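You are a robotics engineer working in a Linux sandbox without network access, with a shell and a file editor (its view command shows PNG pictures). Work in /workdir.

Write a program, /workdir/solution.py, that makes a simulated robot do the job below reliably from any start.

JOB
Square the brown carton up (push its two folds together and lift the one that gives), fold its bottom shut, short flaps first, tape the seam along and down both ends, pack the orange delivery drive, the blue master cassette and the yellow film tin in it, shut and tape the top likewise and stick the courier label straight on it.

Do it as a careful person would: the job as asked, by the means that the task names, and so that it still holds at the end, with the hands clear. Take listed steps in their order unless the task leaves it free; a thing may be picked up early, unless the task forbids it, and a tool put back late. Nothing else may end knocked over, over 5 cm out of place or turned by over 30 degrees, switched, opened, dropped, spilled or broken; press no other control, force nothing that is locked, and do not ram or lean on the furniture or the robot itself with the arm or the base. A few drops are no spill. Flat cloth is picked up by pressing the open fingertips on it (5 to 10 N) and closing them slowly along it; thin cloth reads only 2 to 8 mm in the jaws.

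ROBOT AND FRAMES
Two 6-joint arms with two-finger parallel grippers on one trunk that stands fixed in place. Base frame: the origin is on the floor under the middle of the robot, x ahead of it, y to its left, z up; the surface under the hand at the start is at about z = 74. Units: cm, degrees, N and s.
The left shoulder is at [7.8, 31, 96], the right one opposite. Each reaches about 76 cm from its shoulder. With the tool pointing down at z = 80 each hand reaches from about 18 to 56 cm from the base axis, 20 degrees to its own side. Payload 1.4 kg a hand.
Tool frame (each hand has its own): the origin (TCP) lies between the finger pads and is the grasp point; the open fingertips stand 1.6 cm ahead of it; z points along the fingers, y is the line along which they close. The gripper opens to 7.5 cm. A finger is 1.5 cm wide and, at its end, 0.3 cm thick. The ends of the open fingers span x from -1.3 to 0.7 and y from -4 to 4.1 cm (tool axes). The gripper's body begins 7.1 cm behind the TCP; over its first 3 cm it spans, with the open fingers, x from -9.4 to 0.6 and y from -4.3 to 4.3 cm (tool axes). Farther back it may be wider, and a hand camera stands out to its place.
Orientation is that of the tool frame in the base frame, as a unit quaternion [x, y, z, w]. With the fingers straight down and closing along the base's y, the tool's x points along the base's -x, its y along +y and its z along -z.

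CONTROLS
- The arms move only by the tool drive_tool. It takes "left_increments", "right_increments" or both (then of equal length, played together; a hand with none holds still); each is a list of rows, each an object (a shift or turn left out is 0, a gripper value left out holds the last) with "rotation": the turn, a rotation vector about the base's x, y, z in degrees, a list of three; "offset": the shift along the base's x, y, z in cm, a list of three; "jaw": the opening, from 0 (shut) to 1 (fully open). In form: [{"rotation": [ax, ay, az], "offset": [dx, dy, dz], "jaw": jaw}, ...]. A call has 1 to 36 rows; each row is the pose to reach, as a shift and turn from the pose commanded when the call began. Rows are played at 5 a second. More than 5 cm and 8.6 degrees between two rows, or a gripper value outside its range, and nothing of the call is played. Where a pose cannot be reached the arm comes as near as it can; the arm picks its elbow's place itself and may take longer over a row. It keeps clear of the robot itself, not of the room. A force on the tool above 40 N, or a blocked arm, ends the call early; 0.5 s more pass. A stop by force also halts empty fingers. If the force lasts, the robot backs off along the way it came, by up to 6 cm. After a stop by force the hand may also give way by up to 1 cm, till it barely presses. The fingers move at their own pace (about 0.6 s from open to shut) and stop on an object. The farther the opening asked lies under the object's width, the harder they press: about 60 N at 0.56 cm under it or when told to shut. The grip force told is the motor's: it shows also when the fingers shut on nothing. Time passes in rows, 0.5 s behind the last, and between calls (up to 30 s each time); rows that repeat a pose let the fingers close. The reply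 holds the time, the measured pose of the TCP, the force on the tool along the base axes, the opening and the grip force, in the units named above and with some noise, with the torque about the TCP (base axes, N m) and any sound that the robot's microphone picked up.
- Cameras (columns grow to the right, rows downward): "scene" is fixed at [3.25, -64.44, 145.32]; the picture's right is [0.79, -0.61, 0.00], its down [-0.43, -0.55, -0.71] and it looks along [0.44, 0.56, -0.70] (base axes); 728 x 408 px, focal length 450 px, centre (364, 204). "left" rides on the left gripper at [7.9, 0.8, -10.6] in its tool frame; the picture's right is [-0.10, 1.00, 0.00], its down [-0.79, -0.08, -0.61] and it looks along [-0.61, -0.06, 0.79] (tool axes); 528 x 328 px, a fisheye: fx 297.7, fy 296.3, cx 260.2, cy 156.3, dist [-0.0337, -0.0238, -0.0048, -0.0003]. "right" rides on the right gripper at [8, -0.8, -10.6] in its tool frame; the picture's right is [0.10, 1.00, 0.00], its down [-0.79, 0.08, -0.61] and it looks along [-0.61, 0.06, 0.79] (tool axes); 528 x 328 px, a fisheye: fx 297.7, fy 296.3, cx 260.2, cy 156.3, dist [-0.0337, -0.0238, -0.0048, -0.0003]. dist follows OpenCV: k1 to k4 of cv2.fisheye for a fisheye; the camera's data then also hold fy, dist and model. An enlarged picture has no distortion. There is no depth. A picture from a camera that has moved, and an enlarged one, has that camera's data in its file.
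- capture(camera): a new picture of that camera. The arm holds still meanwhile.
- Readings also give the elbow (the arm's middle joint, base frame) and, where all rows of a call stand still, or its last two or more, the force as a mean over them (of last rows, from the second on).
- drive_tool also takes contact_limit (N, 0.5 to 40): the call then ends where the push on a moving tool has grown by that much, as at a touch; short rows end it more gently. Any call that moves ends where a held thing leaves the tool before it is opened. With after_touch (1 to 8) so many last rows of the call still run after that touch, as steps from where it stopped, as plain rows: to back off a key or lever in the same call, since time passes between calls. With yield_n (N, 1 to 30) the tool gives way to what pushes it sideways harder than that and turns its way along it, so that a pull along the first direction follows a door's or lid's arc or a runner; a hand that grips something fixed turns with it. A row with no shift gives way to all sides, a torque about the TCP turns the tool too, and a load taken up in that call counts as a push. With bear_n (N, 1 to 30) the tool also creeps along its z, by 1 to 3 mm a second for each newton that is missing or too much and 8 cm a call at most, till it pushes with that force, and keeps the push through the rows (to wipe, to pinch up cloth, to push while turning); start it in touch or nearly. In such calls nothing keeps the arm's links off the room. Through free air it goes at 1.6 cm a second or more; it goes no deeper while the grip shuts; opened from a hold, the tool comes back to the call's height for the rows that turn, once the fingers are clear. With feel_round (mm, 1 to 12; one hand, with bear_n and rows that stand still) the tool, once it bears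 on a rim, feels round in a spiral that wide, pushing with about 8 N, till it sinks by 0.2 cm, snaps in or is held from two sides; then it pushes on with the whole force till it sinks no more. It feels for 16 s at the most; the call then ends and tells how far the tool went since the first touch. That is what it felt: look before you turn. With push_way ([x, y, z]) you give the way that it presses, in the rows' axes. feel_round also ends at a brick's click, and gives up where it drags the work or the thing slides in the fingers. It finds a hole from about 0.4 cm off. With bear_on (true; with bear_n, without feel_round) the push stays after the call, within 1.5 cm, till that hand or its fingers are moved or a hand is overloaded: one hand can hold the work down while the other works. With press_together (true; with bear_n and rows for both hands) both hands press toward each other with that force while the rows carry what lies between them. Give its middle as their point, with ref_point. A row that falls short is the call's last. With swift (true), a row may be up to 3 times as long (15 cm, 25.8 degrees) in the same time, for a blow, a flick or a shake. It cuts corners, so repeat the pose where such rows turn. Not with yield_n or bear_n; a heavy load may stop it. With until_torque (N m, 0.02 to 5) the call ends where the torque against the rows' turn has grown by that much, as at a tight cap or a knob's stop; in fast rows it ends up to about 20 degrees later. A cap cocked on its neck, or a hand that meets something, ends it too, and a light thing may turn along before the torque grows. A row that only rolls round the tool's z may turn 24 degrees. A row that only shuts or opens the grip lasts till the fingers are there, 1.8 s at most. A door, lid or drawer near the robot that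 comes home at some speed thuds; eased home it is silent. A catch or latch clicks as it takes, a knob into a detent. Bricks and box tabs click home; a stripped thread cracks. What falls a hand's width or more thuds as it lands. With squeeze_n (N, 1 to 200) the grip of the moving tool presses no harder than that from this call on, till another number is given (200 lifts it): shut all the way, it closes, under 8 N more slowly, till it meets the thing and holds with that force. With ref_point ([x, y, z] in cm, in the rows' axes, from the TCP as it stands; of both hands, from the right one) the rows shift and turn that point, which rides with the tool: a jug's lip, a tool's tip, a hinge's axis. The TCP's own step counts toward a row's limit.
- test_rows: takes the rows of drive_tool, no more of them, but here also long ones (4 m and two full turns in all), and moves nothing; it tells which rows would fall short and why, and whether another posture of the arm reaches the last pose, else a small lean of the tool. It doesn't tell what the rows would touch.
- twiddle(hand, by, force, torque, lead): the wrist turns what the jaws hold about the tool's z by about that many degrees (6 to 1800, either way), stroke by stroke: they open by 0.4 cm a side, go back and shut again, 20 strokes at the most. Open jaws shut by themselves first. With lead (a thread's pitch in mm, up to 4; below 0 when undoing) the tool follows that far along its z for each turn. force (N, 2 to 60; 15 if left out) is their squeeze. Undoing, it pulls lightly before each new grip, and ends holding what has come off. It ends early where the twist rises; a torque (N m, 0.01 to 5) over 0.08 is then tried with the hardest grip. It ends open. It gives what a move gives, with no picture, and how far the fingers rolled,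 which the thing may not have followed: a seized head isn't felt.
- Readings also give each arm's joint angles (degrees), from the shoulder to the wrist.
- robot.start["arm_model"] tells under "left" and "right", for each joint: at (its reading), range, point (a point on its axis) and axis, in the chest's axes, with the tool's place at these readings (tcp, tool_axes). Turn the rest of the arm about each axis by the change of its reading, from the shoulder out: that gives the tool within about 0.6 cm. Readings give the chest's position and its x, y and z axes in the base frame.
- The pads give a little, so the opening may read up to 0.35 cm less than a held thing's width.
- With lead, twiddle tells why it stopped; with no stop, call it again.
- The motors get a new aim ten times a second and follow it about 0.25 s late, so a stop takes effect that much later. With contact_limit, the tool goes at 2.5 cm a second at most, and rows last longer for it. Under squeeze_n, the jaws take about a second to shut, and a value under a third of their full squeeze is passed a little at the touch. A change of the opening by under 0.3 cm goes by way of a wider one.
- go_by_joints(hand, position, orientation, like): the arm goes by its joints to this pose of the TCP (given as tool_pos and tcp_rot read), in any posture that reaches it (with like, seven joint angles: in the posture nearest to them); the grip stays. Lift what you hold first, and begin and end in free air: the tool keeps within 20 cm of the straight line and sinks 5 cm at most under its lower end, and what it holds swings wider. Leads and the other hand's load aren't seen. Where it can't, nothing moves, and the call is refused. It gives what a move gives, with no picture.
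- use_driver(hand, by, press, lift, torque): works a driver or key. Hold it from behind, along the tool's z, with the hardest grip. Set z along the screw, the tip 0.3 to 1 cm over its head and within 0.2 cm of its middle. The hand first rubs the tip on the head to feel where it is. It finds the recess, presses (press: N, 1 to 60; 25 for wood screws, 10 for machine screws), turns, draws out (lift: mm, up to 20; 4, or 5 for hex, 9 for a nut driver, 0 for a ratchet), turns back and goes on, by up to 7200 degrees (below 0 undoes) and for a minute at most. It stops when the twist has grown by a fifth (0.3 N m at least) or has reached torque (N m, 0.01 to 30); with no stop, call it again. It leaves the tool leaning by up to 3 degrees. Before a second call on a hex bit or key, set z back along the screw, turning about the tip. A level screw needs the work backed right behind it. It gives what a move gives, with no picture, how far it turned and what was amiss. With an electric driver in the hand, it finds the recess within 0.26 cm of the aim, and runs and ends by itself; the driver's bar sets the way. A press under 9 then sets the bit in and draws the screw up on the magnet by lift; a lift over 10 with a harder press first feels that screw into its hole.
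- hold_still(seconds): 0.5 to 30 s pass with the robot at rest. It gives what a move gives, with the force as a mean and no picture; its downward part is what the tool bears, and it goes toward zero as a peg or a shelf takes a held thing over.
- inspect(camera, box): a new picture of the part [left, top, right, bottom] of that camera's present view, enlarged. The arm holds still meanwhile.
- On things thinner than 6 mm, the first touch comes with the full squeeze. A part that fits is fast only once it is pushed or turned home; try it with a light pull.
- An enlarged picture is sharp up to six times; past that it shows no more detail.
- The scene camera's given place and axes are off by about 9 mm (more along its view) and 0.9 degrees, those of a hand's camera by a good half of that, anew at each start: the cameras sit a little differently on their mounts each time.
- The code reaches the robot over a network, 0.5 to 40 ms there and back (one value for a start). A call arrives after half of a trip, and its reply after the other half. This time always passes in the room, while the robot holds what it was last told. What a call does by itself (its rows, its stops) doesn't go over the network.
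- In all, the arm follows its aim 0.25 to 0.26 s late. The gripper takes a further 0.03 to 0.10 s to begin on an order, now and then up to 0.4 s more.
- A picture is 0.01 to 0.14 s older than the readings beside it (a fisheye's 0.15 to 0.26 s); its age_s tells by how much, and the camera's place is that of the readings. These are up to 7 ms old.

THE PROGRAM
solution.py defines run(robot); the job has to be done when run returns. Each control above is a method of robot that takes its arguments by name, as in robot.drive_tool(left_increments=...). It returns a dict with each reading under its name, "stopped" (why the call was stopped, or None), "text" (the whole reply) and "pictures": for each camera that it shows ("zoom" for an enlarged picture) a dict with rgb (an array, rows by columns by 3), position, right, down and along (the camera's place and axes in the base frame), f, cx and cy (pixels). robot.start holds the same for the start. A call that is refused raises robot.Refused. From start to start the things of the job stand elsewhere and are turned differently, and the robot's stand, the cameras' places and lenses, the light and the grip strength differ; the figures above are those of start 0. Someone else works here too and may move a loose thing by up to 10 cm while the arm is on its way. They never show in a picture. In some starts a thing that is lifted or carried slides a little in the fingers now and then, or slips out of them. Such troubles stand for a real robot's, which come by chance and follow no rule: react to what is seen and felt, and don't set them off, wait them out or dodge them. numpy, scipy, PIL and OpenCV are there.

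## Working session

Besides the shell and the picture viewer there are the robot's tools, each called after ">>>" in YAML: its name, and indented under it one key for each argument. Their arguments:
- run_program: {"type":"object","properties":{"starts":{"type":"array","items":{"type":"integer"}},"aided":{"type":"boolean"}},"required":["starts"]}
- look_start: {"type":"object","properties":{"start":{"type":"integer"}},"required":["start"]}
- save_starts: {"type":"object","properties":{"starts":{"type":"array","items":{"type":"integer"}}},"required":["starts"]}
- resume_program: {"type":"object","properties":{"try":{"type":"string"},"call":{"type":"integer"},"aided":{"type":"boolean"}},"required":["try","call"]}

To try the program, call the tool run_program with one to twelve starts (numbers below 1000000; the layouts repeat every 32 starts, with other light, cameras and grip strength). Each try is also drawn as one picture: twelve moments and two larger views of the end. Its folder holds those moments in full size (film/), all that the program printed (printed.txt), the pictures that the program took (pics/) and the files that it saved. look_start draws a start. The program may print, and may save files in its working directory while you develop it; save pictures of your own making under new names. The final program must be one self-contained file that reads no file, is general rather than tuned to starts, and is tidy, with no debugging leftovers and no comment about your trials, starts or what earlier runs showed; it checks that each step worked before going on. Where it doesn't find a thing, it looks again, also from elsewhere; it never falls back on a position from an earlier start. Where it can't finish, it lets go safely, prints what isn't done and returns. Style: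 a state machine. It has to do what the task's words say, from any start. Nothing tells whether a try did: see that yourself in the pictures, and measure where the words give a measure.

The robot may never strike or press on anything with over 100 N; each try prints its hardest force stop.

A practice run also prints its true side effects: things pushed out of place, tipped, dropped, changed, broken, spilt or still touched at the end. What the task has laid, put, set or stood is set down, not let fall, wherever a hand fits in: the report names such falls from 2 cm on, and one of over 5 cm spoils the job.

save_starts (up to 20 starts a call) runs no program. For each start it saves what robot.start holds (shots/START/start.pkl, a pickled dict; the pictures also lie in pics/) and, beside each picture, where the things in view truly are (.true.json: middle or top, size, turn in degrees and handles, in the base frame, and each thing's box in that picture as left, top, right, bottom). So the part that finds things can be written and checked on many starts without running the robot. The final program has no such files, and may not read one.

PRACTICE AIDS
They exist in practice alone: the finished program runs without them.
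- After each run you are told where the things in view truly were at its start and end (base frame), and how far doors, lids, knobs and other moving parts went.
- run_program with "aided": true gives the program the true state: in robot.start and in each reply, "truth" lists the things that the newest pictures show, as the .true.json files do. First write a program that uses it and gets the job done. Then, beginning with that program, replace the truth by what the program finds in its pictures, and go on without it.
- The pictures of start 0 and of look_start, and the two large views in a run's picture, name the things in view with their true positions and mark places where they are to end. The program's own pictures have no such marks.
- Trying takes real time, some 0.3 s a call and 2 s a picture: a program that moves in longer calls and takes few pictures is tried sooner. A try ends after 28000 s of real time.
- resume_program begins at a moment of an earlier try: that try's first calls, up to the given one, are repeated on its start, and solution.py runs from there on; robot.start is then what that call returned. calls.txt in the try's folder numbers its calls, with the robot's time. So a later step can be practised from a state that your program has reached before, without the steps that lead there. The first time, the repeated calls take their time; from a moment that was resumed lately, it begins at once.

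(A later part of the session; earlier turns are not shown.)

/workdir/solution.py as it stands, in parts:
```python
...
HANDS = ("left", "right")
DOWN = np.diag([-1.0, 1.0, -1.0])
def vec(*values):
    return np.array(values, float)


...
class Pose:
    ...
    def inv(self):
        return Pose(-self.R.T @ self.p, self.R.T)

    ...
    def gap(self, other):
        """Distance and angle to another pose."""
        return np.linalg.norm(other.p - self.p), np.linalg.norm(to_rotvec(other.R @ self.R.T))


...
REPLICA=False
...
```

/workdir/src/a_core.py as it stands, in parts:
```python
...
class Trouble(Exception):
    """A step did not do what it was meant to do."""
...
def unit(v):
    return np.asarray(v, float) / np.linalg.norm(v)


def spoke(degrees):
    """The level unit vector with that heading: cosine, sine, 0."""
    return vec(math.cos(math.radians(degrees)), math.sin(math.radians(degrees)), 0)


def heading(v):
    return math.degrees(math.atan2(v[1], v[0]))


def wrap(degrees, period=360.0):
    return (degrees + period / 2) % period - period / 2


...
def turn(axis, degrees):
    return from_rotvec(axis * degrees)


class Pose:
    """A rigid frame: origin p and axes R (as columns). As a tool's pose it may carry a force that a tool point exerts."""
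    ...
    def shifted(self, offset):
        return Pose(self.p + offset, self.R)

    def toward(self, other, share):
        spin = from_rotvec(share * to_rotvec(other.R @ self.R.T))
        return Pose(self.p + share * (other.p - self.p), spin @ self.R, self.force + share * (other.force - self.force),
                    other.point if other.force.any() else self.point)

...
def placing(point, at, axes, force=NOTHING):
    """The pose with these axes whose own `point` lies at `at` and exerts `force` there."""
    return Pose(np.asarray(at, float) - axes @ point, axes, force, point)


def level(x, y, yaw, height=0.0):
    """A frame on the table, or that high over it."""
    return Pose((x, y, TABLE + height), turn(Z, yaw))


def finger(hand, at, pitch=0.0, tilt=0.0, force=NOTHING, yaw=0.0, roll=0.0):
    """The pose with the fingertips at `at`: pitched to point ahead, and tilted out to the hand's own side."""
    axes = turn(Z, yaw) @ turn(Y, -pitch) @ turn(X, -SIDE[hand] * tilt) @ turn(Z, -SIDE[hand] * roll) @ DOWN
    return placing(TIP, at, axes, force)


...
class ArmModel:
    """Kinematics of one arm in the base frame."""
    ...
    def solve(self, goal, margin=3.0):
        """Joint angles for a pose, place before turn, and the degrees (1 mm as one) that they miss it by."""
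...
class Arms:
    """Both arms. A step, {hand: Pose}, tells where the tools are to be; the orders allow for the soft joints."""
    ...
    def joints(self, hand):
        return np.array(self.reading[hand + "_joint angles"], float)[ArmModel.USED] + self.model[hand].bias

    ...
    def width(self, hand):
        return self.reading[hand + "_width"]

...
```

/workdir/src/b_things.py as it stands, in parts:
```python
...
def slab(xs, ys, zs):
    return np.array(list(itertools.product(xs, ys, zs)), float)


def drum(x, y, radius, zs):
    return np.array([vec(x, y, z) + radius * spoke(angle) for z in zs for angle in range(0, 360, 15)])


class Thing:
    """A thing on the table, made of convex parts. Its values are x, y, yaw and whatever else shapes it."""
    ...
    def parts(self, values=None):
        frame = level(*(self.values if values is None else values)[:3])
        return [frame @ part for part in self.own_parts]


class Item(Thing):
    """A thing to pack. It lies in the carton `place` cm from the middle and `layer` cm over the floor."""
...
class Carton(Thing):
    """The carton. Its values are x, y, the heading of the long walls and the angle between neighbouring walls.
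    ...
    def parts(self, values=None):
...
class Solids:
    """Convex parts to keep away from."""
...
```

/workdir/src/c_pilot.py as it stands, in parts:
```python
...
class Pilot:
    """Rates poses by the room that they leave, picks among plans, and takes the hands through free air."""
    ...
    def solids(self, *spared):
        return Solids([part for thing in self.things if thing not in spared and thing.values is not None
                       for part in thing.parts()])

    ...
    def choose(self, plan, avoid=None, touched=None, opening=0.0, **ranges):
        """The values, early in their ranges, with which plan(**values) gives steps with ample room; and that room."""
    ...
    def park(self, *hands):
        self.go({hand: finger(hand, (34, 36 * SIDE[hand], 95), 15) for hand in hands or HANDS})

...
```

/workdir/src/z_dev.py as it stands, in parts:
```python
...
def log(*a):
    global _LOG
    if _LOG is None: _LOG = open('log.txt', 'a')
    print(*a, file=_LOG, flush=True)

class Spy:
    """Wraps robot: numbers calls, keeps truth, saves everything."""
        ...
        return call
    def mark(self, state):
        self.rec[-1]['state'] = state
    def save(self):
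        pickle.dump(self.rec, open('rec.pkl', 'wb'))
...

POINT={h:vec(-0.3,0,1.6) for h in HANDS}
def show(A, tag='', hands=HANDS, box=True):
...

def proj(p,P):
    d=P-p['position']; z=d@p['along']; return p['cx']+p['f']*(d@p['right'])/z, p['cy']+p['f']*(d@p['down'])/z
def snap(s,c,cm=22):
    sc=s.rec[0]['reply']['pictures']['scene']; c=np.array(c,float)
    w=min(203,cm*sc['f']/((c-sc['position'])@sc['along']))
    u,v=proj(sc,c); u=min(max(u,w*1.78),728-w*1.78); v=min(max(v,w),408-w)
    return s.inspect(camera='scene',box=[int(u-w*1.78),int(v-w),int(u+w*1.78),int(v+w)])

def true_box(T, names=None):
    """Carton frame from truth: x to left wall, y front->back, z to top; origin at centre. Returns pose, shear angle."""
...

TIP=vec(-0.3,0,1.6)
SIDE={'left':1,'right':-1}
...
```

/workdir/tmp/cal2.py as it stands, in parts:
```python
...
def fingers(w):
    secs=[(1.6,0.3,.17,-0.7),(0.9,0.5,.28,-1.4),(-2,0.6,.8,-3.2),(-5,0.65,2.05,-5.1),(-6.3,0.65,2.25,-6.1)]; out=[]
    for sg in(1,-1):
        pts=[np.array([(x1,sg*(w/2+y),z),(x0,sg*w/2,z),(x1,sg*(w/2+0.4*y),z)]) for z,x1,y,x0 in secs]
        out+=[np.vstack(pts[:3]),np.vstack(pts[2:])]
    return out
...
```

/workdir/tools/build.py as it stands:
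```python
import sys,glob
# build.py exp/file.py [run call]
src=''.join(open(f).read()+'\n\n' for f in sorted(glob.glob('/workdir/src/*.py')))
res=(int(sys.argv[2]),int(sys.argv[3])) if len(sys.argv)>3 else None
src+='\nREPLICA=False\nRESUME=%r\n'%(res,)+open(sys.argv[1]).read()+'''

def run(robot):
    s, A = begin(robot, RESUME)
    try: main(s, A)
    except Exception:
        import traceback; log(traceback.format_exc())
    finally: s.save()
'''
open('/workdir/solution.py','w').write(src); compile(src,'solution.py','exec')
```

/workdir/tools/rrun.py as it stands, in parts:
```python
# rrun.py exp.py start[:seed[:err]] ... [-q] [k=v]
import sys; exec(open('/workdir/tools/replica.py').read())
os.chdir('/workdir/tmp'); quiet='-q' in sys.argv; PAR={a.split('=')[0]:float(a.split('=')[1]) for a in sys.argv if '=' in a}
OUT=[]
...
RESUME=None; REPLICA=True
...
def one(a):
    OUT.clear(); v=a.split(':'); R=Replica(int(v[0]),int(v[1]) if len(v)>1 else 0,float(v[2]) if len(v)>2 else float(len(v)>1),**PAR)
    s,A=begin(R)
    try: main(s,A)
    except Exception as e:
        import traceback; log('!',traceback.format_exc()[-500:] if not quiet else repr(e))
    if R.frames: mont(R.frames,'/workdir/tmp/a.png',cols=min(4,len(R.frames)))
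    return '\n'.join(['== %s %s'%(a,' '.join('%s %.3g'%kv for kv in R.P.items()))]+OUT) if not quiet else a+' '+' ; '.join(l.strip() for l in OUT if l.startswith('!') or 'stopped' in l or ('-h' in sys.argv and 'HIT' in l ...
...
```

```bash
cd /workdir && cat > src/e_eyes.py <<'E'
# ---------------------------------------------------------------- finding things

class Eyes:
    def __init__(self, arms, pilot):
        self.arms, self.pilot = arms, pilot
        self.front = None

    def lookout(self, hand, target, distance, aside=0.0):
        """A step from which the hand's camera sees the target past the fingers."""
        outward = self.pilot.outward(hand, target) + aside

        def plan(yaw, pitch, share):
            sight = vec(8.0, 0, -10.6) + share * distance * turn(Y, -23) @ Z
            return [{hand: placing(sight, target, turn(Z, outward - SIDE[hand] * yaw) @ turn(Y, -pitch) @ DOWN)}]

        return self.pilot.steps(plan, self.pilot.solids(), yaw=(0, 15, -15, 30, -30, 45), pitch=(18, 28, 8, 38, -2, -12),
                                share=(1.0, 0.85, 1.2))[0]

    def locate(self, thing, hands=HANDS, distance=None):
        corners = np.vstack(thing.parts())
        target = (corners.min(0) + corners.max(0)) / 2
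        distance = distance or 20 + np.linalg.norm(corners - target, axis=1).max()
        self.pilot.go({hand: self.lookout(hand, target, distance)[hand] for hand in hands})
        self.measure(thing, hands)
E
cat > src/f_job.py <<'E'
# ---------------------------------------------------------------- the job

def within(frame, *steps):
    """Steps that are given in a frame, in the base frame."""
    return [{hand: frame @ pose for hand, pose in step.items()} for step in steps]


def mirrored(at, pitch, tilt, force=NOTHING):
    """A step with the left fingertips at `at`, and the right hand as the left one's mirror image."""
    return {hand: finger(hand, vec(1, side, 1) * at, pitch, tilt, vec(1, side, 1) * force) for hand, side in SIDE.items()}


def rolling(x, z, lean, force=NOTHING):
    """The step, in the lid's frame, that has the gun's roller at x and z on the seam and its handle leaning back."""
    c, s, _ = spoke(lean)
    axes = np.array([(s, 0, -c), (c, 0, s), (0, -1, 0)]).T @ Gun.TAPING_HOLD.R
    return {"right": placing(Gun.TAPING_HOLD.inv() @ Gun.ROLLER, (x, 0, z), axes, force)}


class Job:
    """The state machine. Each state does one step, checks it, and returns the state to go on with."""

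    def __init__(self, robot):
        self.arms = Arms(robot)
        self.carton, self.gun = Carton(), Gun()
        self.feeder = Thing("label feeder", "dark", [slab((-2.6, 9.2), (-6, 6), (0, 7.4)), slab((-5, 5), (-2.8, 2.8), (7.4, 7.6))])
        self.items = [Item("delivery drive", "orange", (9.5, 5.5, 2.0), 3.6), Item("film tin", "yellow", (5.6, 5.6, 2.1), -5.6),
                      Item("master cassette", "blue", (7.5, 5.2, 1.7), 0.5, layer=2.1)]
        self.pilot = Pilot(self.arms, [self.carton, self.gun, self.feeder, *self.items])
        self.eyes = Eyes(self.arms, self.pilot)
        self.unpacked = list(self.items)
        self.gun_home = self.flat_place = self.tape_place = self.pack_place = None
        self.trim = NOTHING

    # ---- looking round and making room

    def survey(self):
        self.eyes.survey(self.carton, self.gun, self.feeder, self.items)
        self.gun_home = self.gun.frame
        return self.plan

    def plan(self):
        """Pick the places where the carton is squared up, taped and packed."""
        front, pilot = self.eyes.front, self.pilot
        fixed = Solids(self.feeder.parts() + self.gun.parts())
        swept = Solids(self.feeder.parts() + self.gun.parts() + self.gun.parts([*self.gun.values[:2], 60]))

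        def spots(x, y, radius):
            grid = [vec(x + dx, y + dy, TABLE + 3) for dx in (0, 2, -2) for dy in range(-10, 15, 2)]
            return sorted(grid, key=lambda p: 2 * abs(p[0] - x) + abs(p[1] - y) + 9 * max(0, radius - swept.distance(p)))[:9]

        def taping(spot, yaw):
            keys = [rolling(11.6, 0, 5, -4 * X), rolling(14, -4.6, 5), rolling(-11.6, -5.5, 56, 4 * X), rolling(-16, -4, 33)]
            return [step for height in (16.4, 10.1) for step in within(level(*spot[:2], yaw, height), *keys)]

        def packing(spot, yaw):
            return [step for item in self.items for step in self.lowering(item, level(*spot[:2], yaw))]

        def squaring(x, y, yaw):
            frame = level(x, y, yaw)
            return sum(self.popping(frame), []) + sum(self.clasping(frame), [])

        choice, _ = pilot.choose(taping, spot=spots(max(45, front + 13), -10, 14.5), yaw=(-33, -38, -43))
        self.tape_place = level(*choice["spot"][:2], choice["yaw"])
        choice, _ = pilot.choose(packing, spot=spots(max(38, front + 11), 1, 13), yaw=(65, 55, 45))
        self.pack_place = level(*choice["spot"][:2], choice["yaw"])
        x, y = self.tape_place.p[:2]
        choice, _ = pilot.choose(squaring, fixed, x=x + vec(0, -2, 2, -4), y=y + vec(2, 4, 0, 6, 8, -2, 10, 12, -4, -6), yaw=(0,))
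        self.flat_place = level(**choice)
        return self.clear

    def clear(self):
        """Slide the things to pack out of the carton's way, to where the left hand reaches them well."""
        needed = [self.flat_place @ slab((-12, 12), (-24, 11), (0, 9)), self.flat_place @ slab((-2, 10), (10, 23), (0, 9)),
                  self.tape_place @ drum(0, 0, 14.5, (0, 9)), self.pack_place @ drum(0, 0, 13, (0, 9))]
        shoulder = self.arms.model["left"].points[0]
        for item in sorted(self.items, key=lambda item: np.linalg.norm(item.frame.p - shoulder)):
            self.make_handy(item, needed)
        return self.lay_out

    def make_handy(self, item, needed):
        shoulder = self.arms.model["left"].points[0]
        neighbours = Solids(self.feeder.parts() + [other.parts()[0] for other in self.unpacked if other is not item])
        needed = Solids(needed)

        def faults(points, spare):
            points = points + Z
            return np.maximum([item.radius + spare - needed.distance(points),
                               item.radius + spare + 1 - neighbours.distance(points),
                               item.radius + spare - 2 - self.eyes.bare_table(points),
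                               np.linalg.norm((points - shoulder)[..., :2], axis=-1) - 46 + spare,
                               29 + spare - points[..., 0]], 0).sum(0)

        for _ in range(4):
            if faults(item.frame.p, 0.0) == 0:
                return
            self.eyes.locate(item, ["left"])
            begin = item.frame.p
            grid = slab(range(22, 75), range(-20, 48), [TABLE])
            goal = grid[np.argmin(30 * faults(grid, 1.5) + np.linalg.norm(grid - begin, axis=1) - 1.05 * grid[:, 1])]
            if np.linalg.norm(goal - begin) < 2.0:
                return
            self.drag(item, self.slide_way(item, goal, grid[::2]))
            self.eyes.locate(item, ["left"])
        raise Trouble(f"the {item.name} could not be slid within reach")

    def slide_way(self, item, goal, turns):
        """A way over the table with one turn, clear of the feeder and, as far as can be, of the other things."""
        begin, shares = item.frame.p, np.linspace(0, 1, 12)[:, None, None]
        hard, soft = Solids(self.feeder.parts()), self.pilot.solids(item)
        costs = 0
        for end in (begin, goal):
            points = end + shares * (turns - end) + 0.5 * Z
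            short = [weight * np.maximum(item.radius + 1 - room, 0) ** 2 for weight, room in
                     ((3, hard.distance(points)), (1, soft.distance(points)), (1, self.eyes.bare_table(points) + 2))]
            costs = costs + np.linalg.norm(turns - end, axis=1) * (1 + np.sum(short, 0).mean(0))
        return [begin, turns[np.argmin(costs)], goal]

    def drag(self, item, way):
        """Draw a thing over the table with a fingertip on its middle."""
        points = np.vstack([np.linspace(a, b, 4)[:-1] for a, b in zip(way, way[1:])] + way[-1:]) + (item.height + 0.1) * Z

        def plan(pitch, roll, yaw):
            def at(point, force=NOTHING):
                reach = np.linalg.norm((point - self.arms.model["left"].points[0])[:2])
                return {"left": finger("left", point, np.interp(reach, (45, 72), (25, 62)) + pitch, 0, force,
                                       self.pilot.outward("left", point) + yaw, roll)}
            pulls = [at(b, -4 * Z + 1.5 * unit(b - a + 1e-6)) for a, b in zip(points, points[1:])]
            return [at(points[0] + 3 * Z), at(points[0]), at(points[0], -4 * Z), *pulls, at(points[-1]), at(points[-1] + 4 * Z)]

        steps = self.pilot.steps(plan, self.pilot.solids(item), pitch=(0, 8, -8), roll=(0, -45, 45, -90, 90), yaw=(0, 20, -20))
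        self.pilot.go(steps[0], {"left": 0})
        self.arms.move(*steps[1:], speed=9)
        item.values[:2] = way[-1][:2]

    def lay_out(self):
        """Slide the flat carton to where both its folds are free."""
        carton = self.carton
        for _ in range(4):
            self.eyes.locate(carton)
            begin = carton.frame @ Pose(R=turn(Z, -90))
            if (begin.gap(self.flat_place) < (1.8, 7)).all():
                return self.square_up

            def on(frame, height, force=NOTHING):
                return within(frame @ Pose(-6.5 * Y), mirrored(vec(0, 11, height), 25, 10, force))[0]

            way = [on(begin.toward(self.flat_place, share), 1.0, -5 * Z) for share in np.linspace(0, 1, 5)]
            for before, step in zip(way, way[1:]):
                for hand, pose in step.items():
                    pose.force += 2.0 * unit(pose @ TIP - before[hand] @ TIP)
            self.pilot.go(on(begin, 4), dict.fromkeys(HANDS, 0))
            self.arms.move(on(begin, 1.0), *way, on(self.flat_place, 1.0), on(self.flat_place, 5), speed=8)
            carton.values[:3] = *self.flat_place.p[:2], heading(self.flat_place.R[:, 1])
        raise Trouble("the flat carton did not slide to its place")

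    # ---- squaring the carton up

    @staticmethod
    def popping(frame):
        """Steps that close in on the flat carton's folds, lift the right one, push them together and let go."""
        def step(angle, span, push, tilt):
            along = turn(X, -angle) @ -Y
            return {"left": finger("left", (0, 0.5, 0.1), 10, tilt, vec(0, -min(0.7 * push, 4), -3)),
                    "right": finger("right", span * along + 0.1 * Z, 10, 18 - 0.75 * angle, -push * along - 2 * Z * (angle == 0))}

        def beside(height, press):
            return {"left": finger("left", (0, 2, height), 10, 30, -press * Z),
                    "right": finger("right", (0, -35.2, height), 10, 18, -press * Z)}

        away = {"left": finger("left", (0, 4, 5), 10, 50), "right": finger("right", (0, -27, 17), 10, 0)}
        phases = ([beside(4, 0), beside(0.1, 0), beside(0.1, 1.5)], [step(0, 33.6, 1, 30), step(0, 33.6, 8, 30)],
                  [step(5, 33.6, 8, 33)], [step(angle, 33.6, 6, 30 + 0.65 * angle) for angle in (15, 25, 33)],
                  [step(34, 28, 4, 54), step(37, 20, 4, 54)], [step(35, 27, 0, 54), away])
        return [within(frame @ Pose(10 * Y), *phase) for phase in phases]

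    def square_up(self):
        carton, arms = self.carton, self.arms
        lower, close, prise, lift, push, leave = self.popping(carton.frame @ Pose(R=turn(Z, -90)))
        self.pilot.go(lower[0], dict.fromkeys(HANDS, 0))
        arms.move(*lower[1:], speed=6)
        arms.move(*close, *prise, speed=3)
        arms.move(*lift, speed=6)
        arms.move(*push, speed=5)
        arms.move(*leave, speed=8)
        carton.values[3] = 48
        self.eyes.locate(carton)
        if carton.values[3] < 25:
            raise Trouble("the carton stayed flat")
        return self.stand_up

    @staticmethod
    def clasping(frame, corner=48.0):
        """Steps that push the lying, slanted carton square by its short bottom flaps and clasp it there."""
        def step(angle, gap=0.0, push=0.0, tilt=20):
            c, s, _ = spoke(angle)
            up, out = vec(0, -c, s), vec(0, s, c)
            edge = vec(-8, -10, 0.35) + 12.7 * up - 0.35 * out
            right = edge + vec(0, np.interp(angle, (48, 90), (0.3, -0.2)) - gap, -3.5)
            return {"left": finger("left", vec(-8, 10, 0.35) + 4.2 * up + (0.55 + gap) * out, 30, 35 + 0.3 * (angle - 48),
                                   -push * unit(vec(0, 1, 0.9 - 0.03 * (tilt - 20)))),
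                    "right": finger("right", right, 30, tilt, push * Y)}

        return [within(frame, step(corner, 3.5)),
                within(frame, step(corner), *(step(angle, 0, 2.5) for angle in np.linspace(corner, 90, 5)), step(90, 0, 3, 48))]

    def stand_up(self):
        """Lift the carton by its short bottom flaps, so that it swings bottom up, and crease them to hold it square."""
        carton, arms = self.carton, self.arms
        frame = carton.frame @ Pose(R=turn(Z, -90))
        near, clasp = self.clasping(frame, carton.values[3])
        self.pilot.go(near[0], dict.fromkeys(HANDS, 0))
        arms.move(*clasp, speed=4)
        begin = Pose((arms.tip("left") + arms.tip("right")) / 2, frame.R)
        first = begin.inv() @ arms.tip("left")
        last = np.linalg.norm(first) * unit(vec(-2.7, 10, 0))
        end = level(*self.tape_place.p[:2], 0, 21.2)

        def holding(left, pitch, tilt=48, push=3.0, press=0.0):
            return {hand: finger(hand, side * left, pitch, tilt, -side * push * unit(left) - press * Z) for hand, side in SIDE.items()}

        lift = [within(begin.toward(end, share), holding(np.linalg.norm(first) * unit(first + (last - first) * share ** 2),
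                                                         30 - 15 * share))[0] for share in (0, 0.3, 0.6, 0.85, 1)]
        arms.move(*lift, speed=6, dwell=3)
        crease = [within(end.shifted(-2 * Z), holding(last, 15))[0]]
        for angle in (20, 40, 60, 80):
            c, s, _ = spoke(angle)
            crease += within(end.shifted((3.5 * c + 0.5 * s - 5.5) * Z), holding(last - 3.5 * s * Y, 15, 48 - angle / 4, 5 * c, 4 * s))
        arms.move(*crease, speed=4)
        arms.move(*within(end, holding(last + 5 * Y, 15, 30, 0)), speed=6)
        carton.lying, carton.upper, carton.values = False, (25, 0), vec(*end.p[:2], 97, 100)
        self.eyes.locate(carton)
        return self.short_flaps

    # ---- flaps

    def facing(self, yaw, height=0.0):
        """The standing carton's frame, by whichever end heads nearer to `yaw`."""
        x, y, own = self.carton.values[:3]
        return level(x, y, yaw + wrap(own - yaw, 180), height)

    def short_flaps(self):
        """Bend the short flaps far in, one while the other keeps the carton square, so that they spring back level."""
        carton, arms = self.carton, self.arms
        frame = self.facing(90, carton.waist + carton.SHORT_HINGE) @ Pose(R=turn(Z, -90))
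        rest = carton.upper[0]

        def on(hand, angle, push=0.0, gap=0.0):
            c, s, _ = spoke(angle)
            normal = vec(0, c, s)
            at = vec(-1.5, 10.17 - 5.6 * s, 5.6 * c) + (0.4 + gap) * normal
            return {hand: frame @ mirrored(at, 18, np.interp(angle, (25, 90, 155), (40, 18, 7)), -push * normal)[hand]}

        def both(*values):
            return {**on("left", *values), **on("right", *values)}

        self.pilot.go(both(rest, 0, 3), dict.fromkeys(HANDS, 0))
        arms.move(both(rest), *(both(angle, min(0.25 * (angle - rest), 5.5)) for angle in np.linspace(rest, 120, 8)[1:]), speed=6)
        for hand in HANDS:
            arms.move(on(hand, 138, 5.5), on(hand, 156, 6), speed=5)
            arms.move(on(hand, 138, 4), on(hand, 120, 2.5), speed=6)
        arms.move(both(95), both(75), both(75, 0, 9), speed=10)
        carton.upper, carton.values[3] = (88, 0), 90
        self.eyes.locate(carton)
        return self.long_flaps

    def swing(self, place, tolerance=(2.0, 6.0)):
        """Pinch a long flap and slide the standing carton round to a place."""
        carton, arms = self.carton, self.arms
        for _ in range(4):
            begin = self.facing(heading(place.R[:, 0]))
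            if (begin.gap(place) < tolerance).all():
                return
            least = wrap(heading(place.R[:, 0]) - heading(begin.R[:, 0]))

            def plan(hand, side, back, lean, angle):
                hold = Pose((0, side * 6.67, carton.lid + 4.9), turn(Z, back) @ turn(Y, -lean) @ DOWN)
                way = [Pose(begin.toward(place, share).p, turn(Z, share * angle) @ begin.R) @ hold for share in np.linspace(0, 1, 7)]
                return [{hand: pose} for pose in (way[0].shifted(4.5 * Z), *way, way[-1].shifted(4.5 * Z))]

            steps = self.pilot.steps(plan, self.pilot.solids(carton), hand=("right", "left"), side=(1, -1), back=(0, 180),
                                     lean=(0, 15, -15, 30, -30), angle=(least, least - math.copysign(180, least)))
            (hand,) = steps[0]
            self.pilot.park(OTHER[hand])
            self.pilot.go(steps[0], {hand: 4.5})
            arms.move(steps[1], speed=6)
            arms.move(jaws={hand: 0})
            arms.move(*steps[2:-1], spin=30, speed=10)
            arms.move(jaws={hand: 3.5})
            arms.move(steps[-1], speed=8)
            carton.values[:3] = *place.p[:2], heading(place.R[:, 0])
            self.eyes.locate(carton)
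        raise Trouble("the carton did not slide to its place")

    def long_flaps(self):
        """Fold both long flaps down and leave the left hand's open fingers across the seam."""
        carton, arms = self.carton, self.arms
        self.swing(self.tape_place)
        lid = self.facing(0, carton.lid)

        def plan(pitch):
            def on(angle, gap=0.0):
                c, s, _ = spoke(angle)
                normal = vec(0, c, s)
                return mirrored(vec(0, 6.67 - 5.4 * s, 5.4 * c - 0.18) + (0.4 + gap) * normal, pitch, 48 - angle * 20 / 90,
                                -min(0.3 * angle, 7.5) * normal)
            return within(lid, on(0, 3), *(on(angle) for angle in (0, 10, 25, 40, 55, 70, 80, 90)))

        steps = self.pilot.steps(plan, self.pilot.solids(carton), pitch=(15, 22, 30))
        self.pilot.go(steps[0], dict.fromkeys(HANDS, 0))
        arms.move(*steps[1:], speed=4)
        if any((lid.inv() @ arms.tip(hand))[2] > 1.8 for hand in HANDS):
            raise Trouble("the long flaps did not go down")
        carton.upper = (90, 90)

        def spread(y, z, press=0.0):
            return {"left": finger("left", (-5, y, z), 25, 0, -press * Z)}

        keep = finger("right", lid.inv() @ arms.tip("right"), 10, 52, -8.5 * Z)
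        arms.move(*within(lid, {"left": finger("left", (0, 4.3, 7.5), 20, 28), "right": keep}))
        arms.move(*within(lid, spread(1.8, 6.5)), jaws={"left": 3.6})
        arms.move(*within(lid, spread(1.5, 4), spread(0.4, 2.5, 5), spread(0, 0.5, 8), spread(0, 0.5, 22)), speed=4)
        arms.move(*within(lid, {"right": finger("right", (0, -10, 6), 10, 52)}))
        return self.take_gun

    # ---- taping

    def slide_gun(self, goal):
        """Slide the gun round over the table by its handle."""
        gun, arms = self.gun, self.arms
        way = [gun.frame.toward(goal, share) @ Gun.SLIDING_HOLD for share in np.linspace(0, 1, 6)]
        self.grasp_gun(way[0])
        arms.move(*({"right": Pose(pose.p, pose.R, 3 * Z, Gun.SLIDING_HOLD.inv() @ Gun.MIDDLE)} for pose in way), {"right": way[-1]})
        arms.move(jaws={"right": 5})
        arms.move({"right": way[-1].shifted(7 * Z)})
        gun.values[:] = *goal.p[:2], heading(goal.R[:, 0])
        self.eyes.locate(gun, ["right"])

    def grasp_gun(self, hold):
        self.pilot.go({"right": hold.shifted(7 * Z)}, {"right": 5})
        self.arms.move({"right": hold}, speed=8)
        self.arms.move(jaws={"right": 0})
        if not 1.7 < self.arms.width("right") < 2.7:
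            raise Trouble("the tape gun's handle is not in the fingers")

    def take_gun(self):
        """Take the gun with the camera on the roller's side, turning it on the table first if the wrist needs that."""
        gun, arms, pilot = self.gun, self.arms, self.pilot
        self.eyes.locate(gun, ["right"])

        def plan(yaw, nearer):
            hold = level(gun.values[0] - nearer, gun.values[1], yaw) @ Gun.TAPING_HOLD
            return [{"right": hold}, {"right": hold.shifted(7 * Z)}]

        if pilot.choose(plan, yaw=[gun.values[2]], nearer=[0])[1] < 0:
            choice, _ = pilot.choose(plan, yaw=range(30, 75, 10), nearer=(0, 2, 4, 6, 8))
            self.slide_gun(level(gun.values[0] - choice["nearer"], gun.values[1], choice["yaw"]))
        hold = gun.frame @ Gun.TAPING_HOLD
        self.grasp_gun(hold)
        to_tool = Gun.TAPING_HOLD.inv()
        arms.load["right"] = (Gun.WEIGHT, to_tool @ Gun.MIDDLE)
        pilot.things.remove(gun)
        pilot.cargo["right"] = np.column_stack([to_tool @ [(0, 0, 2.9), Gun.ROLLER, (-17.5, -2.5, 2.9)], (6.0, 3.0, 2.0)])
        arms.move({"right": hold.shifted(Z)}, {"right": hold.shifted(9 * Z)}, speed=8)
        return self.tape

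    def roll(self, lid, x, z, lean, push=NOTHING, limit=1.5):
        """Take the roller to a place on the seam, trimming the force on the axes that it is free to move along."""
        arms, free = self.arms, push == 0
        (step,) = within(lid, rolling(x, z, lean, push + self.trim * free))
        arms.move(step, speed=5, spin=25)
        point = step["right"].point
        where = lid.inv() @ (arms.pose("right") @ point)
        give = arms.model["right"].give(arms.joints("right"), point) @ lid.R
        compliance = np.radians(give.T @ (give * ArmModel.STIFFNESS[:, None]))
        self.trim = np.clip((self.trim + np.linalg.solve(compliance, ((x, 0, z) - where) * free)) * free, -limit, limit)
        return where

    def tape(self):
        """Roll tape up the far end, along the seam and down the near end, and tip the gun to cut it."""
        carton, arms, pilot = self.carton, self.arms, self.pilot
        lid, end = self.facing(0, carton.lid), 11.6
        self.trim = NOTHING
        pilot.go(within(lid, rolling(end + 2.9, -4.6, 5))[0])
        for x, z, push in ((end + 1.9, -4.6, 0), (end + 1.9, -4.6, 0), (end, -4.6, 1), (end, -4.6, 3.5), (end, -3.2, 3.5),
                           (end, -1.8, 3.5), (end, -0.4, 3.5), (end, 0.2, 1.2)):
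            self.roll(lid, x, z, 5, -push * X, 3.0)
        self.roll(lid, end - 1.2, 1.8, 7)
        self.roll(lid, 9.5, 1.4, 8, -3 * Z)
        for x in (9, 7, 5):
            self.roll(lid, x, 1.4, 10, -7 * Z)

        def aside(yaw, pitch):
            return within(lid, {"left": finger("left", (0, 17, 7), pitch, 0, yaw=yaw)})

        arms.move(*within(lid, *({"left": finger("left", at, 25)} for at in ((-5, 0, 0.5), (-5, 2, 6)))), speed=8)
        arms.move(*pilot.steps(aside, pilot.solids(), yaw=(-30, -15, 0), pitch=(35, 45)))
        for x, lean in ((3, 14), (1, 18), (-1, 23), (-3, 28), (-5, 34), (-7, 42), (-9, 50)):
            self.roll(lid, x, 1.6, lean, -6.5 * Z)

        def steady(x, yaw, pitch, roll):
            return within(lid, *({"left": finger("left", (x, y, z), pitch, 0, -press * Z, yaw, roll)}
                                 for y, z, press in ((4, 5, 0), (2, 0.4, 0), (2, 0.4, 18))))

        guns = [step["right"] @ Gun.TAPING_HOLD.inv() for step in within(lid, rolling(-9, 1.3, 48), rolling(-end, -5, 30))]
        steadying = pilot.steps(steady, Solids([gun @ part for gun in guns for part in self.gun.own_parts]),
                                x=(1, 3, -1), yaw=(-40, -25, -10), pitch=(35, 45), roll=(0, 30, 60))
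        arms.move(*steadying, speed=10, jaws={"left": 0})
        self.trim = NOTHING
        for x, z, lean, push in ((-10, 1.8, 54, -Z), (-end - 1.4, 1.0, 56, NOTHING), (-end - 1.4, -1.0, 56, NOTHING),
                                 (-end - 0.5, -1.0, 56, 3.5 * X), (-end - 2.0, -1.0, 56, NOTHING), (-end - 2.0, -2.5, 56, NOTHING),
                                 (-end - 0.5, -2.5, 56, 2 * X), (-end - 0.5, -2.5, 56, 4 * X)):
            self.roll(lid, x, z, lean, push, 2.5)
        for z in (-3.5, -4.5, -5.5):
            self.roll(lid, -end - 0.5, z, 56, 4 * X, 2.5)
        for lean in (48, 42, 37, 32):
            self.roll(lid, -end - 0.5, -5.4, lean, 3 * X, 2.5)
            if "snap" in arms.heard[-1]:
                break
        arms.move(*within(lid, rolling(-end - 4.5, -4, 35)), speed=6)
        arms.move(*steadying[::-1], speed=10)
        return self.lay_gun_down

    def lay_gun_down(self):
        gun, arms, pilot = self.gun, self.arms, self.pilot
        hold = gun.frame @ Gun.TAPING_HOLD
        pilot.park("left")
        pilot.go({"right": hold.shifted(7 * Z)})
        arms.move({"right": hold}, speed=6)
        arms.load["right"], pilot.cargo["right"] = (0.0, NOTHING), np.empty((0, 4))
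        arms.move({"right": hold})
        arms.move(jaws={"right": 5})
        pilot.things.append(gun)
        arms.move({"right": hold.shifted(7 * Z)})
        self.eyes.locate(self.carton)
        return self.take_label if self.carton.floored else self.turn_over

    # ---- turning over and packing

    def turn_over(self):
        """Lift the carton by the long flaps that it stands on, so that it swings round, and set it on its bottom."""
        carton, arms = self.carton, self.arms
        frame = self.facing(0)

        def plan(pitch):
            def at(x, z, push=4.0, gap=0.0):
                return mirrored(vec(x, 7.1 + gap, z), pitch, 48, -push * Y)
            return within(frame, at(-2, 3.8, 0, 3.5), at(-2, 3.8, 0), at(-2, 3.8), at(-1, 7), at(0, 10.5), at(-2, 13), at(-2, 16),
                          at(0, 19), at(2, 19), at(2, 12.7), at(2, 12.7, 0), at(2, 13, 0, 3.5))

        steps = self.pilot.steps(plan, self.pilot.solids(carton), pitch=(15, 22, 30, 5))
        self.pilot.go(steps[0], dict.fromkeys(HANDS, 0))
        arms.move(*steps[1:], speed=5)
        carton.floored, carton.upper = True, (0, 0)
        self.eyes.locate(carton)
        return self.pack

    def lowering(self, item, frame):
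        """Steps that take an item into the carton, the hand leaning to keep its camera over the flaps."""
        back = 180 if item.place > 0 else 0
        x = math.copysign(max(abs(item.place), 2.5), item.place)
        return within(frame, *({"left": finger("left", (x, 0, z), -12 if item.layer else -17, yaw=back)}
                               for z in (19.5, 6 + item.layer, 1.1 + item.layer)))

    def pack(self):
        """Put the next item into the carton."""
        carton, arms, pilot, item = self.carton, self.arms, self.pilot, self.unpacked[0]
        self.swing(self.pack_place, (3.0, 10.0))
        pilot.park("right")
        self.eyes.locate(item, ["left"])
        self.make_handy(item, [carton.frame @ slab((-10.5, 10.5), (-7, 7), (0, 9))])
        frame = self.facing(heading(self.pack_place.R[:, 0]))
        over, low, down = self.lowering(item, frame)
        offset = max(2.5 - abs(item.place), 0)

        def plan(yaw, lean):
            return within(item.frame @ Pose(R=turn(Z, yaw)), *({"left": finger("left", (-offset, 0, z), -lean)} for z in (5, 0.45)))

        above, grasp = pilot.steps(plan, pilot.solids(item), None, OPENING, yaw=range(0, 360, 45 if item.round else 180),
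                                   lean=np.arange(12 if item.layer else 17, -4, -2.5))
        pilot.go(above, {"left": OPENING})
        arms.move(grasp, speed=6)
        arms.move(jaws={"left": 0}, squeeze_n=30)
        arms.move(above, speed=8)
        if abs(arms.width("left") - item.width) > 0.7:
            raise Trouble(f"the {item.name} is not in the fingers")
        pilot.things.remove(item)
        pilot.cargo["left"] = np.array([(x - offset, 0, 1.0, 2.5) for x in (3 - item.length / 2, item.length / 2 - 3)])
        pilot.go(over)
        arms.move(low, speed=10)
        arms.move(down, speed=4)
        arms.move(jaws={"left": item.width + 1.0}, squeeze_n=200)
        pilot.cargo["left"] = np.empty((0, 4))
        arms.move(low, over, speed=10)
        self.unpacked.remove(item)
        self.eyes.locate(carton)
        return self.pack if self.unpacked else self.short_flaps

    # ---- label, and tidying up

    def take_label(self):
        arms, pilot = self.arms, self.pilot
        self.eyes.locate(self.feeder, ["left"])

        def plan(pitch):
            return within(self.feeder.frame, *({"left": finger("left", (x, 0, z), pitch, roll=-90)}
                                               for x, z in ((-8, 8), (-3.8, 7.5), (-6.8, 8.5), (-12, 12))))

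        before, edge, *away = pilot.steps(plan, pilot.solids(self.feeder), pitch=(65, 60, 70))
        pilot.go(before, {"left": 3.4})
        arms.move(edge, speed=5)
        arms.move(jaws={"left": 0})
        arms.move(*away, speed=4)
        pilot.cargo["left"] = np.array([(0, 0, z, 4.0) for z in (4, 8)])
        return self.stick_label

    def stick_label(self):
        arms, pilot = self.arms, self.pilot
        lid = self.facing(0, self.carton.lid)

        def left(x, z, pitch=68):
            return {"left": lid @ finger("left", (x, 0, z), pitch, roll=-90)}

        def right(x, z, press=0.0):
            return {"right": lid @ finger("right", (x, 0, z), 35, 0, -press * Z, yaw=65)}

        pilot.go(left(-2, 7))
        arms.move(left(-2, 3.5), left(-3.1, 0.6), speed=3)
        pilot.cargo["left"] = np.empty((0, 4))
        pilot.go(right(4, 4), {"right": 0})
        arms.move(right(4, 0.3), right(4, 0.3, 8), speed=5)
        arms.move(left(-3.1, 1.0), jaws={"left": 1.1}, dwell=3)
        arms.move(left(-5.4, 1.5), left(-9, 1.5), left(-12, 4), speed=4)
        pilot.park("left")
        arms.move(right(4, 0.3), right(4, 3), right(-3, 3), right(-3, 0.3), right(-3, 0.3, 8), right(-3, 0.3), right(-3, 5), speed=8)
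        self.eyes.locate(self.carton)
        return self.tidy

    def tidy(self):
        """Slide the gun back to where it lay and take the hands away."""
        self.eyes.locate(self.gun, ["right"])
        if (self.gun.frame.gap(self.gun_home) > (2.5, 12)).any():
            self.slide_gun(self.gun_home)
        self.pilot.park()
        return None
E
python3 - <<'E'
s=open('/workdir/src/z_dev.py').read()
a=s.index('POINT={h:'); b=s.index('def proj(')
s=s[:a]+s[b:]
s=s[:s.index('TIP=vec(-0.3,0,1.6)')]
s=s.replace('''    def mark(self, state):
        self.rec[-1]['state'] = state
''','')
s+='''
def f1(v, n=1): return ','.join('%.*f' % (n, x) for x in v)
TRUE_NAME = {'delivery drive': 'orange delivery drive', 'film tin': 'yellow film tin', 'master cassette': 'blue master cassette', 'tape gun': 'red tape gun'}
def true_values(T, fresh, thing, lying=None):
    if thing.name == 'carton':
        try: B, th = true_box(T, fresh); assert len([n for n in fresh if 'flap' in n or 'wall' in n]) > 3
        except Exception: B, th = true_box(T)
        if thing.lying if lying is None else lying: return vec(*(B @ (-6.5 * spoke(180 - th)))[:2], heading(B.R[:, 0]), th)
        return vec(*B.p[:2], heading(B.R[:, 0]), th if B.R[2, 2] > 0 else 180 - th)
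    if thing.name == 'label feeder':
        t = T.setdefault('label0', T['courier label']); return vec(*t['centre'][:2], t['yaw'] + 90)
    t = T[TRUE_NAME[thing.name]]; p = np.array(t['centre'], float)
    if thing.name == 'tape gun': p = p + turn(Z, t['yaw']) @ vec(3.4, .85, 0)
    return vec(*p[:2], t.get('yaw', 0))

def status(job, tag=''):
    A = job.arms; s = A.robot; t = '#%d t%.0f %s ' % (s.n, A.reading['t'], tag)
    try: B, th = true_box(s.T, s.fresh)
    except Exception: B = Pose()
    if abs(B.R[2, 2]) > 0.97: B = Pose(B.p + 4.98 * Z, turn(Z, wrap(heading(B.R[:, 0]) - 30, 180) + 30))
    for h in HANDS:
        gun = A.load[h][0] > 3; pt = Gun.TAPING_HOLD.inv() @ Gun.ROLLER if gun else TIP; p = B.inv() @ (A.pose(h) @ pt)
        if np.linalg.norm(p) < 25: t += '%s[%s] F%s w%.1f| ' % (h[0].upper(), f1(p), f1(B.R.T @ A.push(h, pt), 1 if gun else 0), A.width(h))
        if gun and 'red tape gun' in s.fresh:
            g = s.T['red tape gun']; c = np.array(g['centre']); E = A.pose(h) @ Gun.TAPING_HOLD.inv()
            R = Rotation.align_vectors([unit(c - g['handles'][0])], [E.R @ unit(vec(9.35, 1.75, 0))])[0].as_matrix() @ E.R
            t += 'true %s a%.0f| ' % (f1(B.inv() @ (c + R @ vec(14.1, -5, 0))), heading((-R[2, 0], R[:, 0] @ B.R[:, 0])))
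    log(t, s.carton())

def snapshot(job, state):
    A = job.arms; s, r, mv = A.robot, A.reading, A.__dict__.pop('move', None); A.robot = A.reading = None
    def enc(o):
        if isinstance(o, Pose): return ('Pose', o.__dict__)
        if isinstance(o, Thing): return ('Thing', o.name)
        if isinstance(o, dict): return {k: enc(v) for k, v in o.items()}
        if isinstance(o, list): return [enc(v) for v in o]
        return o
    plain = lambda o: {k: enc(v) for k, v in o.__dict__.items() if not isinstance(v, (Arms, Pilot, Eyes)) and k not in ('robot', 'reading', 'model') and not callable(v)}
    d = dict(state=state, job=plain(job), arms=plain(A), pilot=plain(job.pilot), eyes=plain(job.eyes), bias={h: A.model[h].bias for h in HANDS},
             things={t.name: {k: v for k, v in t.__dict__.items() if k in ('values', 'lying', 'floored', 'upper', 'base')} for t in all_things(job)})
    s.rec[-1]['state'] = pickle.dumps(d); A.robot, A.reading = s, r
    if mv: A.move = mv
def all_things(job): return [v for v in job.__dict__.values() if isinstance(v, Thing)] + job.items
def restore(job, saved):
    d = pickle.loads(saved); names = {t.name: t for t in all_things(job)}
    def dec(o):
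        if isinstance(o, tuple) and len(o) == 2 and isinstance(o[0], str): return Pose(**o[1]) if o[0] == 'Pose' else names[o[1]]
        if isinstance(o, dict): return {k: dec(v) for k, v in o.items()}
        if isinstance(o, list): return [dec(v) for v in o]
        return o
    for k, o in (('job', job), ('arms', job.arms), ('pilot', job.pilot), ('eyes', job.eyes)): o.__dict__.update(dec(d[k]))
    for h in HANDS: job.arms.model[h].bias = d['bias'][h]
    for n, v in d['things'].items(): names[n].__dict__.update(v)
    return d['state']

def trace_moves(job, states):
    A = job.arms; inner = A.move
    def move(*a, **k):
        import sys; f = sys._getframe(1).f_code.co_name
        try: inner(*a, **k)
        finally:
            if f in states: status(job, f[:5])
    A.move = move

def drive(job, state, until=None):
    """Plain loop over the states, without retries."""
    while state:
        t0 = time.process_time(); name = state.__name__; state = state()
        status(job, '== %s cpu%.0f' % (name, time.process_time() - t0)); snapshot(job, state and state.__name__)
        if not REPLICA: job.arms.robot.save()
        if until and until(job, name): break
'''
open('/workdir/src/z_dev.py','w').write(s)
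r=open('/workdir/tools/rrun.py').read().replace("s,A=begin(R)","s=Spy(R)").replace("main(s,A)","main(s)").replace("[-500:]","[-700:]").replace("PAR={a.split('=')[0]:float(a.split('=')[1]) for a in sys.argv if '=' in a}","PAR={a.split('=')[0]:float(a.split('=')[1]) for a in sys.argv if '=' in a and a[0]!='-'}; OPT={a[1:].split('=')[0]:a.split('=')[1] for a in sys.argv if '=' in a and a[0]=='-'}")
open('/workdir/tools/rrun.py','w').write(r)
b=open('/workdir/tools/build.py').read().replace("s, A = begin(robot, RESUME)","s = Spy(robot, RESUME)").replace("main(s, A)","main(s)")
b=b.replace("res=(int","OPT={a[1:].split('=')[0]:a.split('=')[1] for a in sys.argv if a[0]=='-'}; sys.argv=[a for a in sys.argv if a[0]!='-']\nres=(int").replace("RESUME=%r\\n'%(res,)","RESUME=%r\\nOPT=%r\\n'%(res,OPT)")
open('/workdir/tools/build.py','w').write(b)
p=open('/workdir/tools/replica.py').read().replace("s.T0=T","s.T0=T; s.lay=lay")
open('/workdir/tools/replica.py','w').write(p)
E
cat > exp/r1.py <<'E'
def main(s):
    job=Job(s); E=job.eyes; R=s._r; lay=R.lay; m=R.m
    def measure(thing,hands=None): thing.values=true_values(s.T,s.fresh,thing)
    def survey(*a):
        for t in all_things(job): measure(t)
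        E.front=lay['table'][0]
    sh=R.T0.get('yellow t-shirt',{}).get('centre',[lay['table'][0]+26,56.3])
    def bare(p): return np.min([p[...,0]-lay['table'][0],lay['table'][0]+41-p[...,0],np.maximum(sh[1]-10-p[...,1],sh[0]-14-p[...,0])],0)
    E.measure,E.survey,E.bare_table=measure,survey,bare
    trace_moves(job,OPT.get('t','').split(','))
    tape=job.tape
    def taped():
        for w in('left','right','front','back'):
            j=w+(' top flap' if job.carton.floored else ' bottom flap')
            if w in('front','back'): m.joint(j).range[:]=(1.555,1.575)
        q=R.d.joint('left wall').qpos[0]; m.joint('left wall').range[:]=(q-.01,q+.01)
        return tape()
    job.tape=taped
    def until(job,name):
        if name=='plan': log('  flat',f1(job.flat_place.p[:2]),'tape',f1(job.tape_place.p[:2]),'%.0f'%heading(job.tape_place.R[:,0]),'pack',f1(job.pack_place.p[:2]),'%.0f'%heading(job.pack_place.R[:,0]))
        if name=='clear': log('  ',[f1(t.values[:2],0) for t in job.items])
        if name=='pack':
            B,_=true_box(s.T); log('  ',[f1(B.inv()@s.T[TRUE_NAME[t.name]]['centre'])+' t%.0f'%s.T[TRUE_NAME[t.name]]['tilt'] for t in job.items if t not in job.unpacked])
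        if name in OPT.get('v','').split(','): snap(s,true_box(s.T)[0].p,25)
        return name==OPT.get('u')
    drive(job,job.survey,until); log('! done t%.0f n%d'%(job.arms.reading['t'],s.n))
E
time python3 tools/rrun.py exp/r1.py 7 -t=square_up,stand_up -u=stand_up | cut -c1-190
```

```text
== 7 mu 1.15 tor 0.001 fr 1.15 crease 1.02 mass 0.07 mut 0.475
#0 t0 == survey cpu0 R[2.7,19.4,-6.5] F0,-0,0 w7.5|  box 39.8,-9.2,74.6 y11 r0 p90 th2
#0 t0 == plan cpu0 R[2.7,19.4,-6.5] F0,-0,0 w7.5|  box 39.8,-9.2,74.6 y11 r0 p90 th2
  flat 41.0,-6.0 tape 45.0,-10.0 -33 pack 38.0,7.0 55
  #3 HIT blue master cassette|left_finger0 24.6
  #7 HIT left_finger0|orange delivery drive 13.7
  #11 HIT left_finger0|orange delivery drive 11.4
  #15 HIT left_finger0|yellow film tin 3.9
  #19 HIT left_finger0|yellow film tin 4.3
  #23 HIT left_finger0|yellow film tin 0.9
  #27 HIT left_finger0|yellow film tin 19.6
! Traceback (most recent call last):
  File "/workdir/tools/rrun.py", line 13, in one
    try: main(s)
         ~~~~^^^
  File "exp/r1.py", line 26, in main
  File "/workdir/src/z_dev.py", line 155, in drive
    t0 = time.process_time(); name = state.__name__; state = state()
                                                             ~~~~~^^
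  File "/workdir/src/f_job.py", line 78, in clear
    self.make_handy(item, needed)
    ~~~~~~~~~~~~~~~^^^^^^^^^^^^^^
  File "/workdir/src/f_job.py", line 105, in make_handy
    raise Trouble(f"the {item.name} could not be slid within reach")
Trouble: the film tin could not be slid within reach

real	0m5.896s
user	0m6.728s
sys	0m0.277s
```

```bash
cd /workdir && cat > exp/r2.py <<'E'
exec(open('/workdir/exp/r1.py').read())
_d=Job.drag
def drag(self,item,way):
    s=self.arms.robot; _d(self,item,way); t=s.T[TRUE_NAME[item.name]]
    log('  drag',item.name,[f1(w[:2],0) for w in way],'->',f1(t['centre'][:2]),'q',f1(self.arms.joints('left'),0))
Job.drag=drag
E
python3 tools/rrun.py exp/r2.py 7 8 -u=clear | cut -c1-190 | grep -v '^  File\|^     '
```

```text
== 7 mu 1.15 tor 0.001 fr 1.15 crease 1.02 mass 0.07 mut 0.475
#0 t0 == survey cpu0 R[2.7,19.4,-6.5] F0,-0,0 w7.5|  box 39.8,-9.2,74.6 y11 r0 p90 th2
#0 t0 == plan cpu0 R[2.7,19.4,-6.5] F0,-0,0 w7.5|  box 39.8,-9.2,74.6 y11 r0 p90 th2
  flat 41.0,-6.0 tape 45.0,-10.0 -33 pack 38.0,7.0 55
  #3 HIT blue master cassette|left_finger0 24.6
  drag master cassette ['37,24', '37,42', '37,42'] -> 37.3,27.6 q -21,12,134,8,90,-0
  #7 HIT left_finger0|orange delivery drive 13.7
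  drag delivery drive ['52,28', '50,28', '49,41'] -> 50.4,31.9 q -14,32,104,19,90,-0
  #11 HIT left_finger0|orange delivery drive 11.4
  drag delivery drive ['50,32', '49,32', '49,41'] -> 49.8,35.7 q -14,32,104,19,90,0
  #15 HIT left_finger0|yellow film tin 3.9
  drag film tin ['60,6', '54,12', '50,25'] -> 58.5,6.5 q 8,32,103,21,99,20
  #19 HIT left_finger0|yellow film tin 4.3
  drag film tin ['58,6', '54,12', '50,25'] -> 57.1,6.8 q 8,32,103,21,99,20
  #23 HIT left_finger0|yellow film tin 0.9
  drag film tin ['57,7', '54,12', '50,25'] -> 55.3,8.0 q 8,32,103,21,99,20
  #27 HIT left_finger0|yellow film tin 19.6
  drag film tin ['55,8', '53,14', '50,25'] -> 54.1,8.9 q 6,32,104,19,90,-0
! Traceback (most recent call last):
    try: main(s)
    t0 = time.process_time(); name = state.__name__; state = state()
    self.make_handy(item, needed)
    ~~~~~~~~~~~~~~~^^^^^^^^^^^^^^
    raise Trouble(f"the {item.name} could not be slid within reach")
Trouble: the film tin could not be slid within reach

== 8 mu 1.15 tor 0.001 fr 1.15 crease 1.02 mass 0.07 mut 0.475
#0 t0 == survey cpu0  box 48.2,-18.1,74.6 y-23 r0 p90 th2
#0 t0 == plan cpu0  box 48.2,-18.1,74.6 y-23 r0 p90 th2
  flat 49.0,-8.0 tape 51.0,-10.0 -43 pack 49.0,1.0 55
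  #3 HIT left_finger0|orange delivery drive 3.6
  drag delivery drive ['48,10', '48,36', '48,41'] -> 48.0,15.3 q -15,30,107,18,90,-0
  #7 HIT left_finger0|orange delivery drive 20.1
  drag delivery drive ['48,15', '48,18', '48,41'] -> 48.4,20.3 q -15,30,107,18,90,-0
  #11 HIT left_finger0|orange delivery drive 7.5
  drag delivery drive ['48,20', '48,40', '48,41'] -> 48.6,24.5 q -15,30,107,18,90,-0
  #15 HIT blue master cassette|left_finger0 30.0
  drag master cassette ['60,19', '60,30', '49,41'] -> 60.6,23.7 q -14,32,105,18,90,0
  #19 HIT blue master cassette|left_finger0 3.7
  drag master cassette ['61,24', '60,30', '49,41'] -> 59.2,29.3 q -14,32,105,18,90,0
  #23 HIT blue master cassette|left_finger0 8.2
  drag master cassette ['59,29', '58,32', '49,41'] -> 56.3,33.4 q -14,32,105,18,90,0
  #27 HIT blue master cassette|left_finger0 21.3
  drag master cassette ['56,33', '50,40', '49,41'] -> 53.1,36.8 q -14,32,105,18,90,0
! Traceback (most recent call last):
    try: main(s)
    t0 = time.process_time(); name = state.__name__; state = state()
    self.make_handy(item, needed)
    ~~~~~~~~~~~~~~~^^^^^^^^^^^^^^
    raise Trouble(f"the {item.name} could not be slid within reach")
Trouble: the master cassette could not be slid within reach
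```

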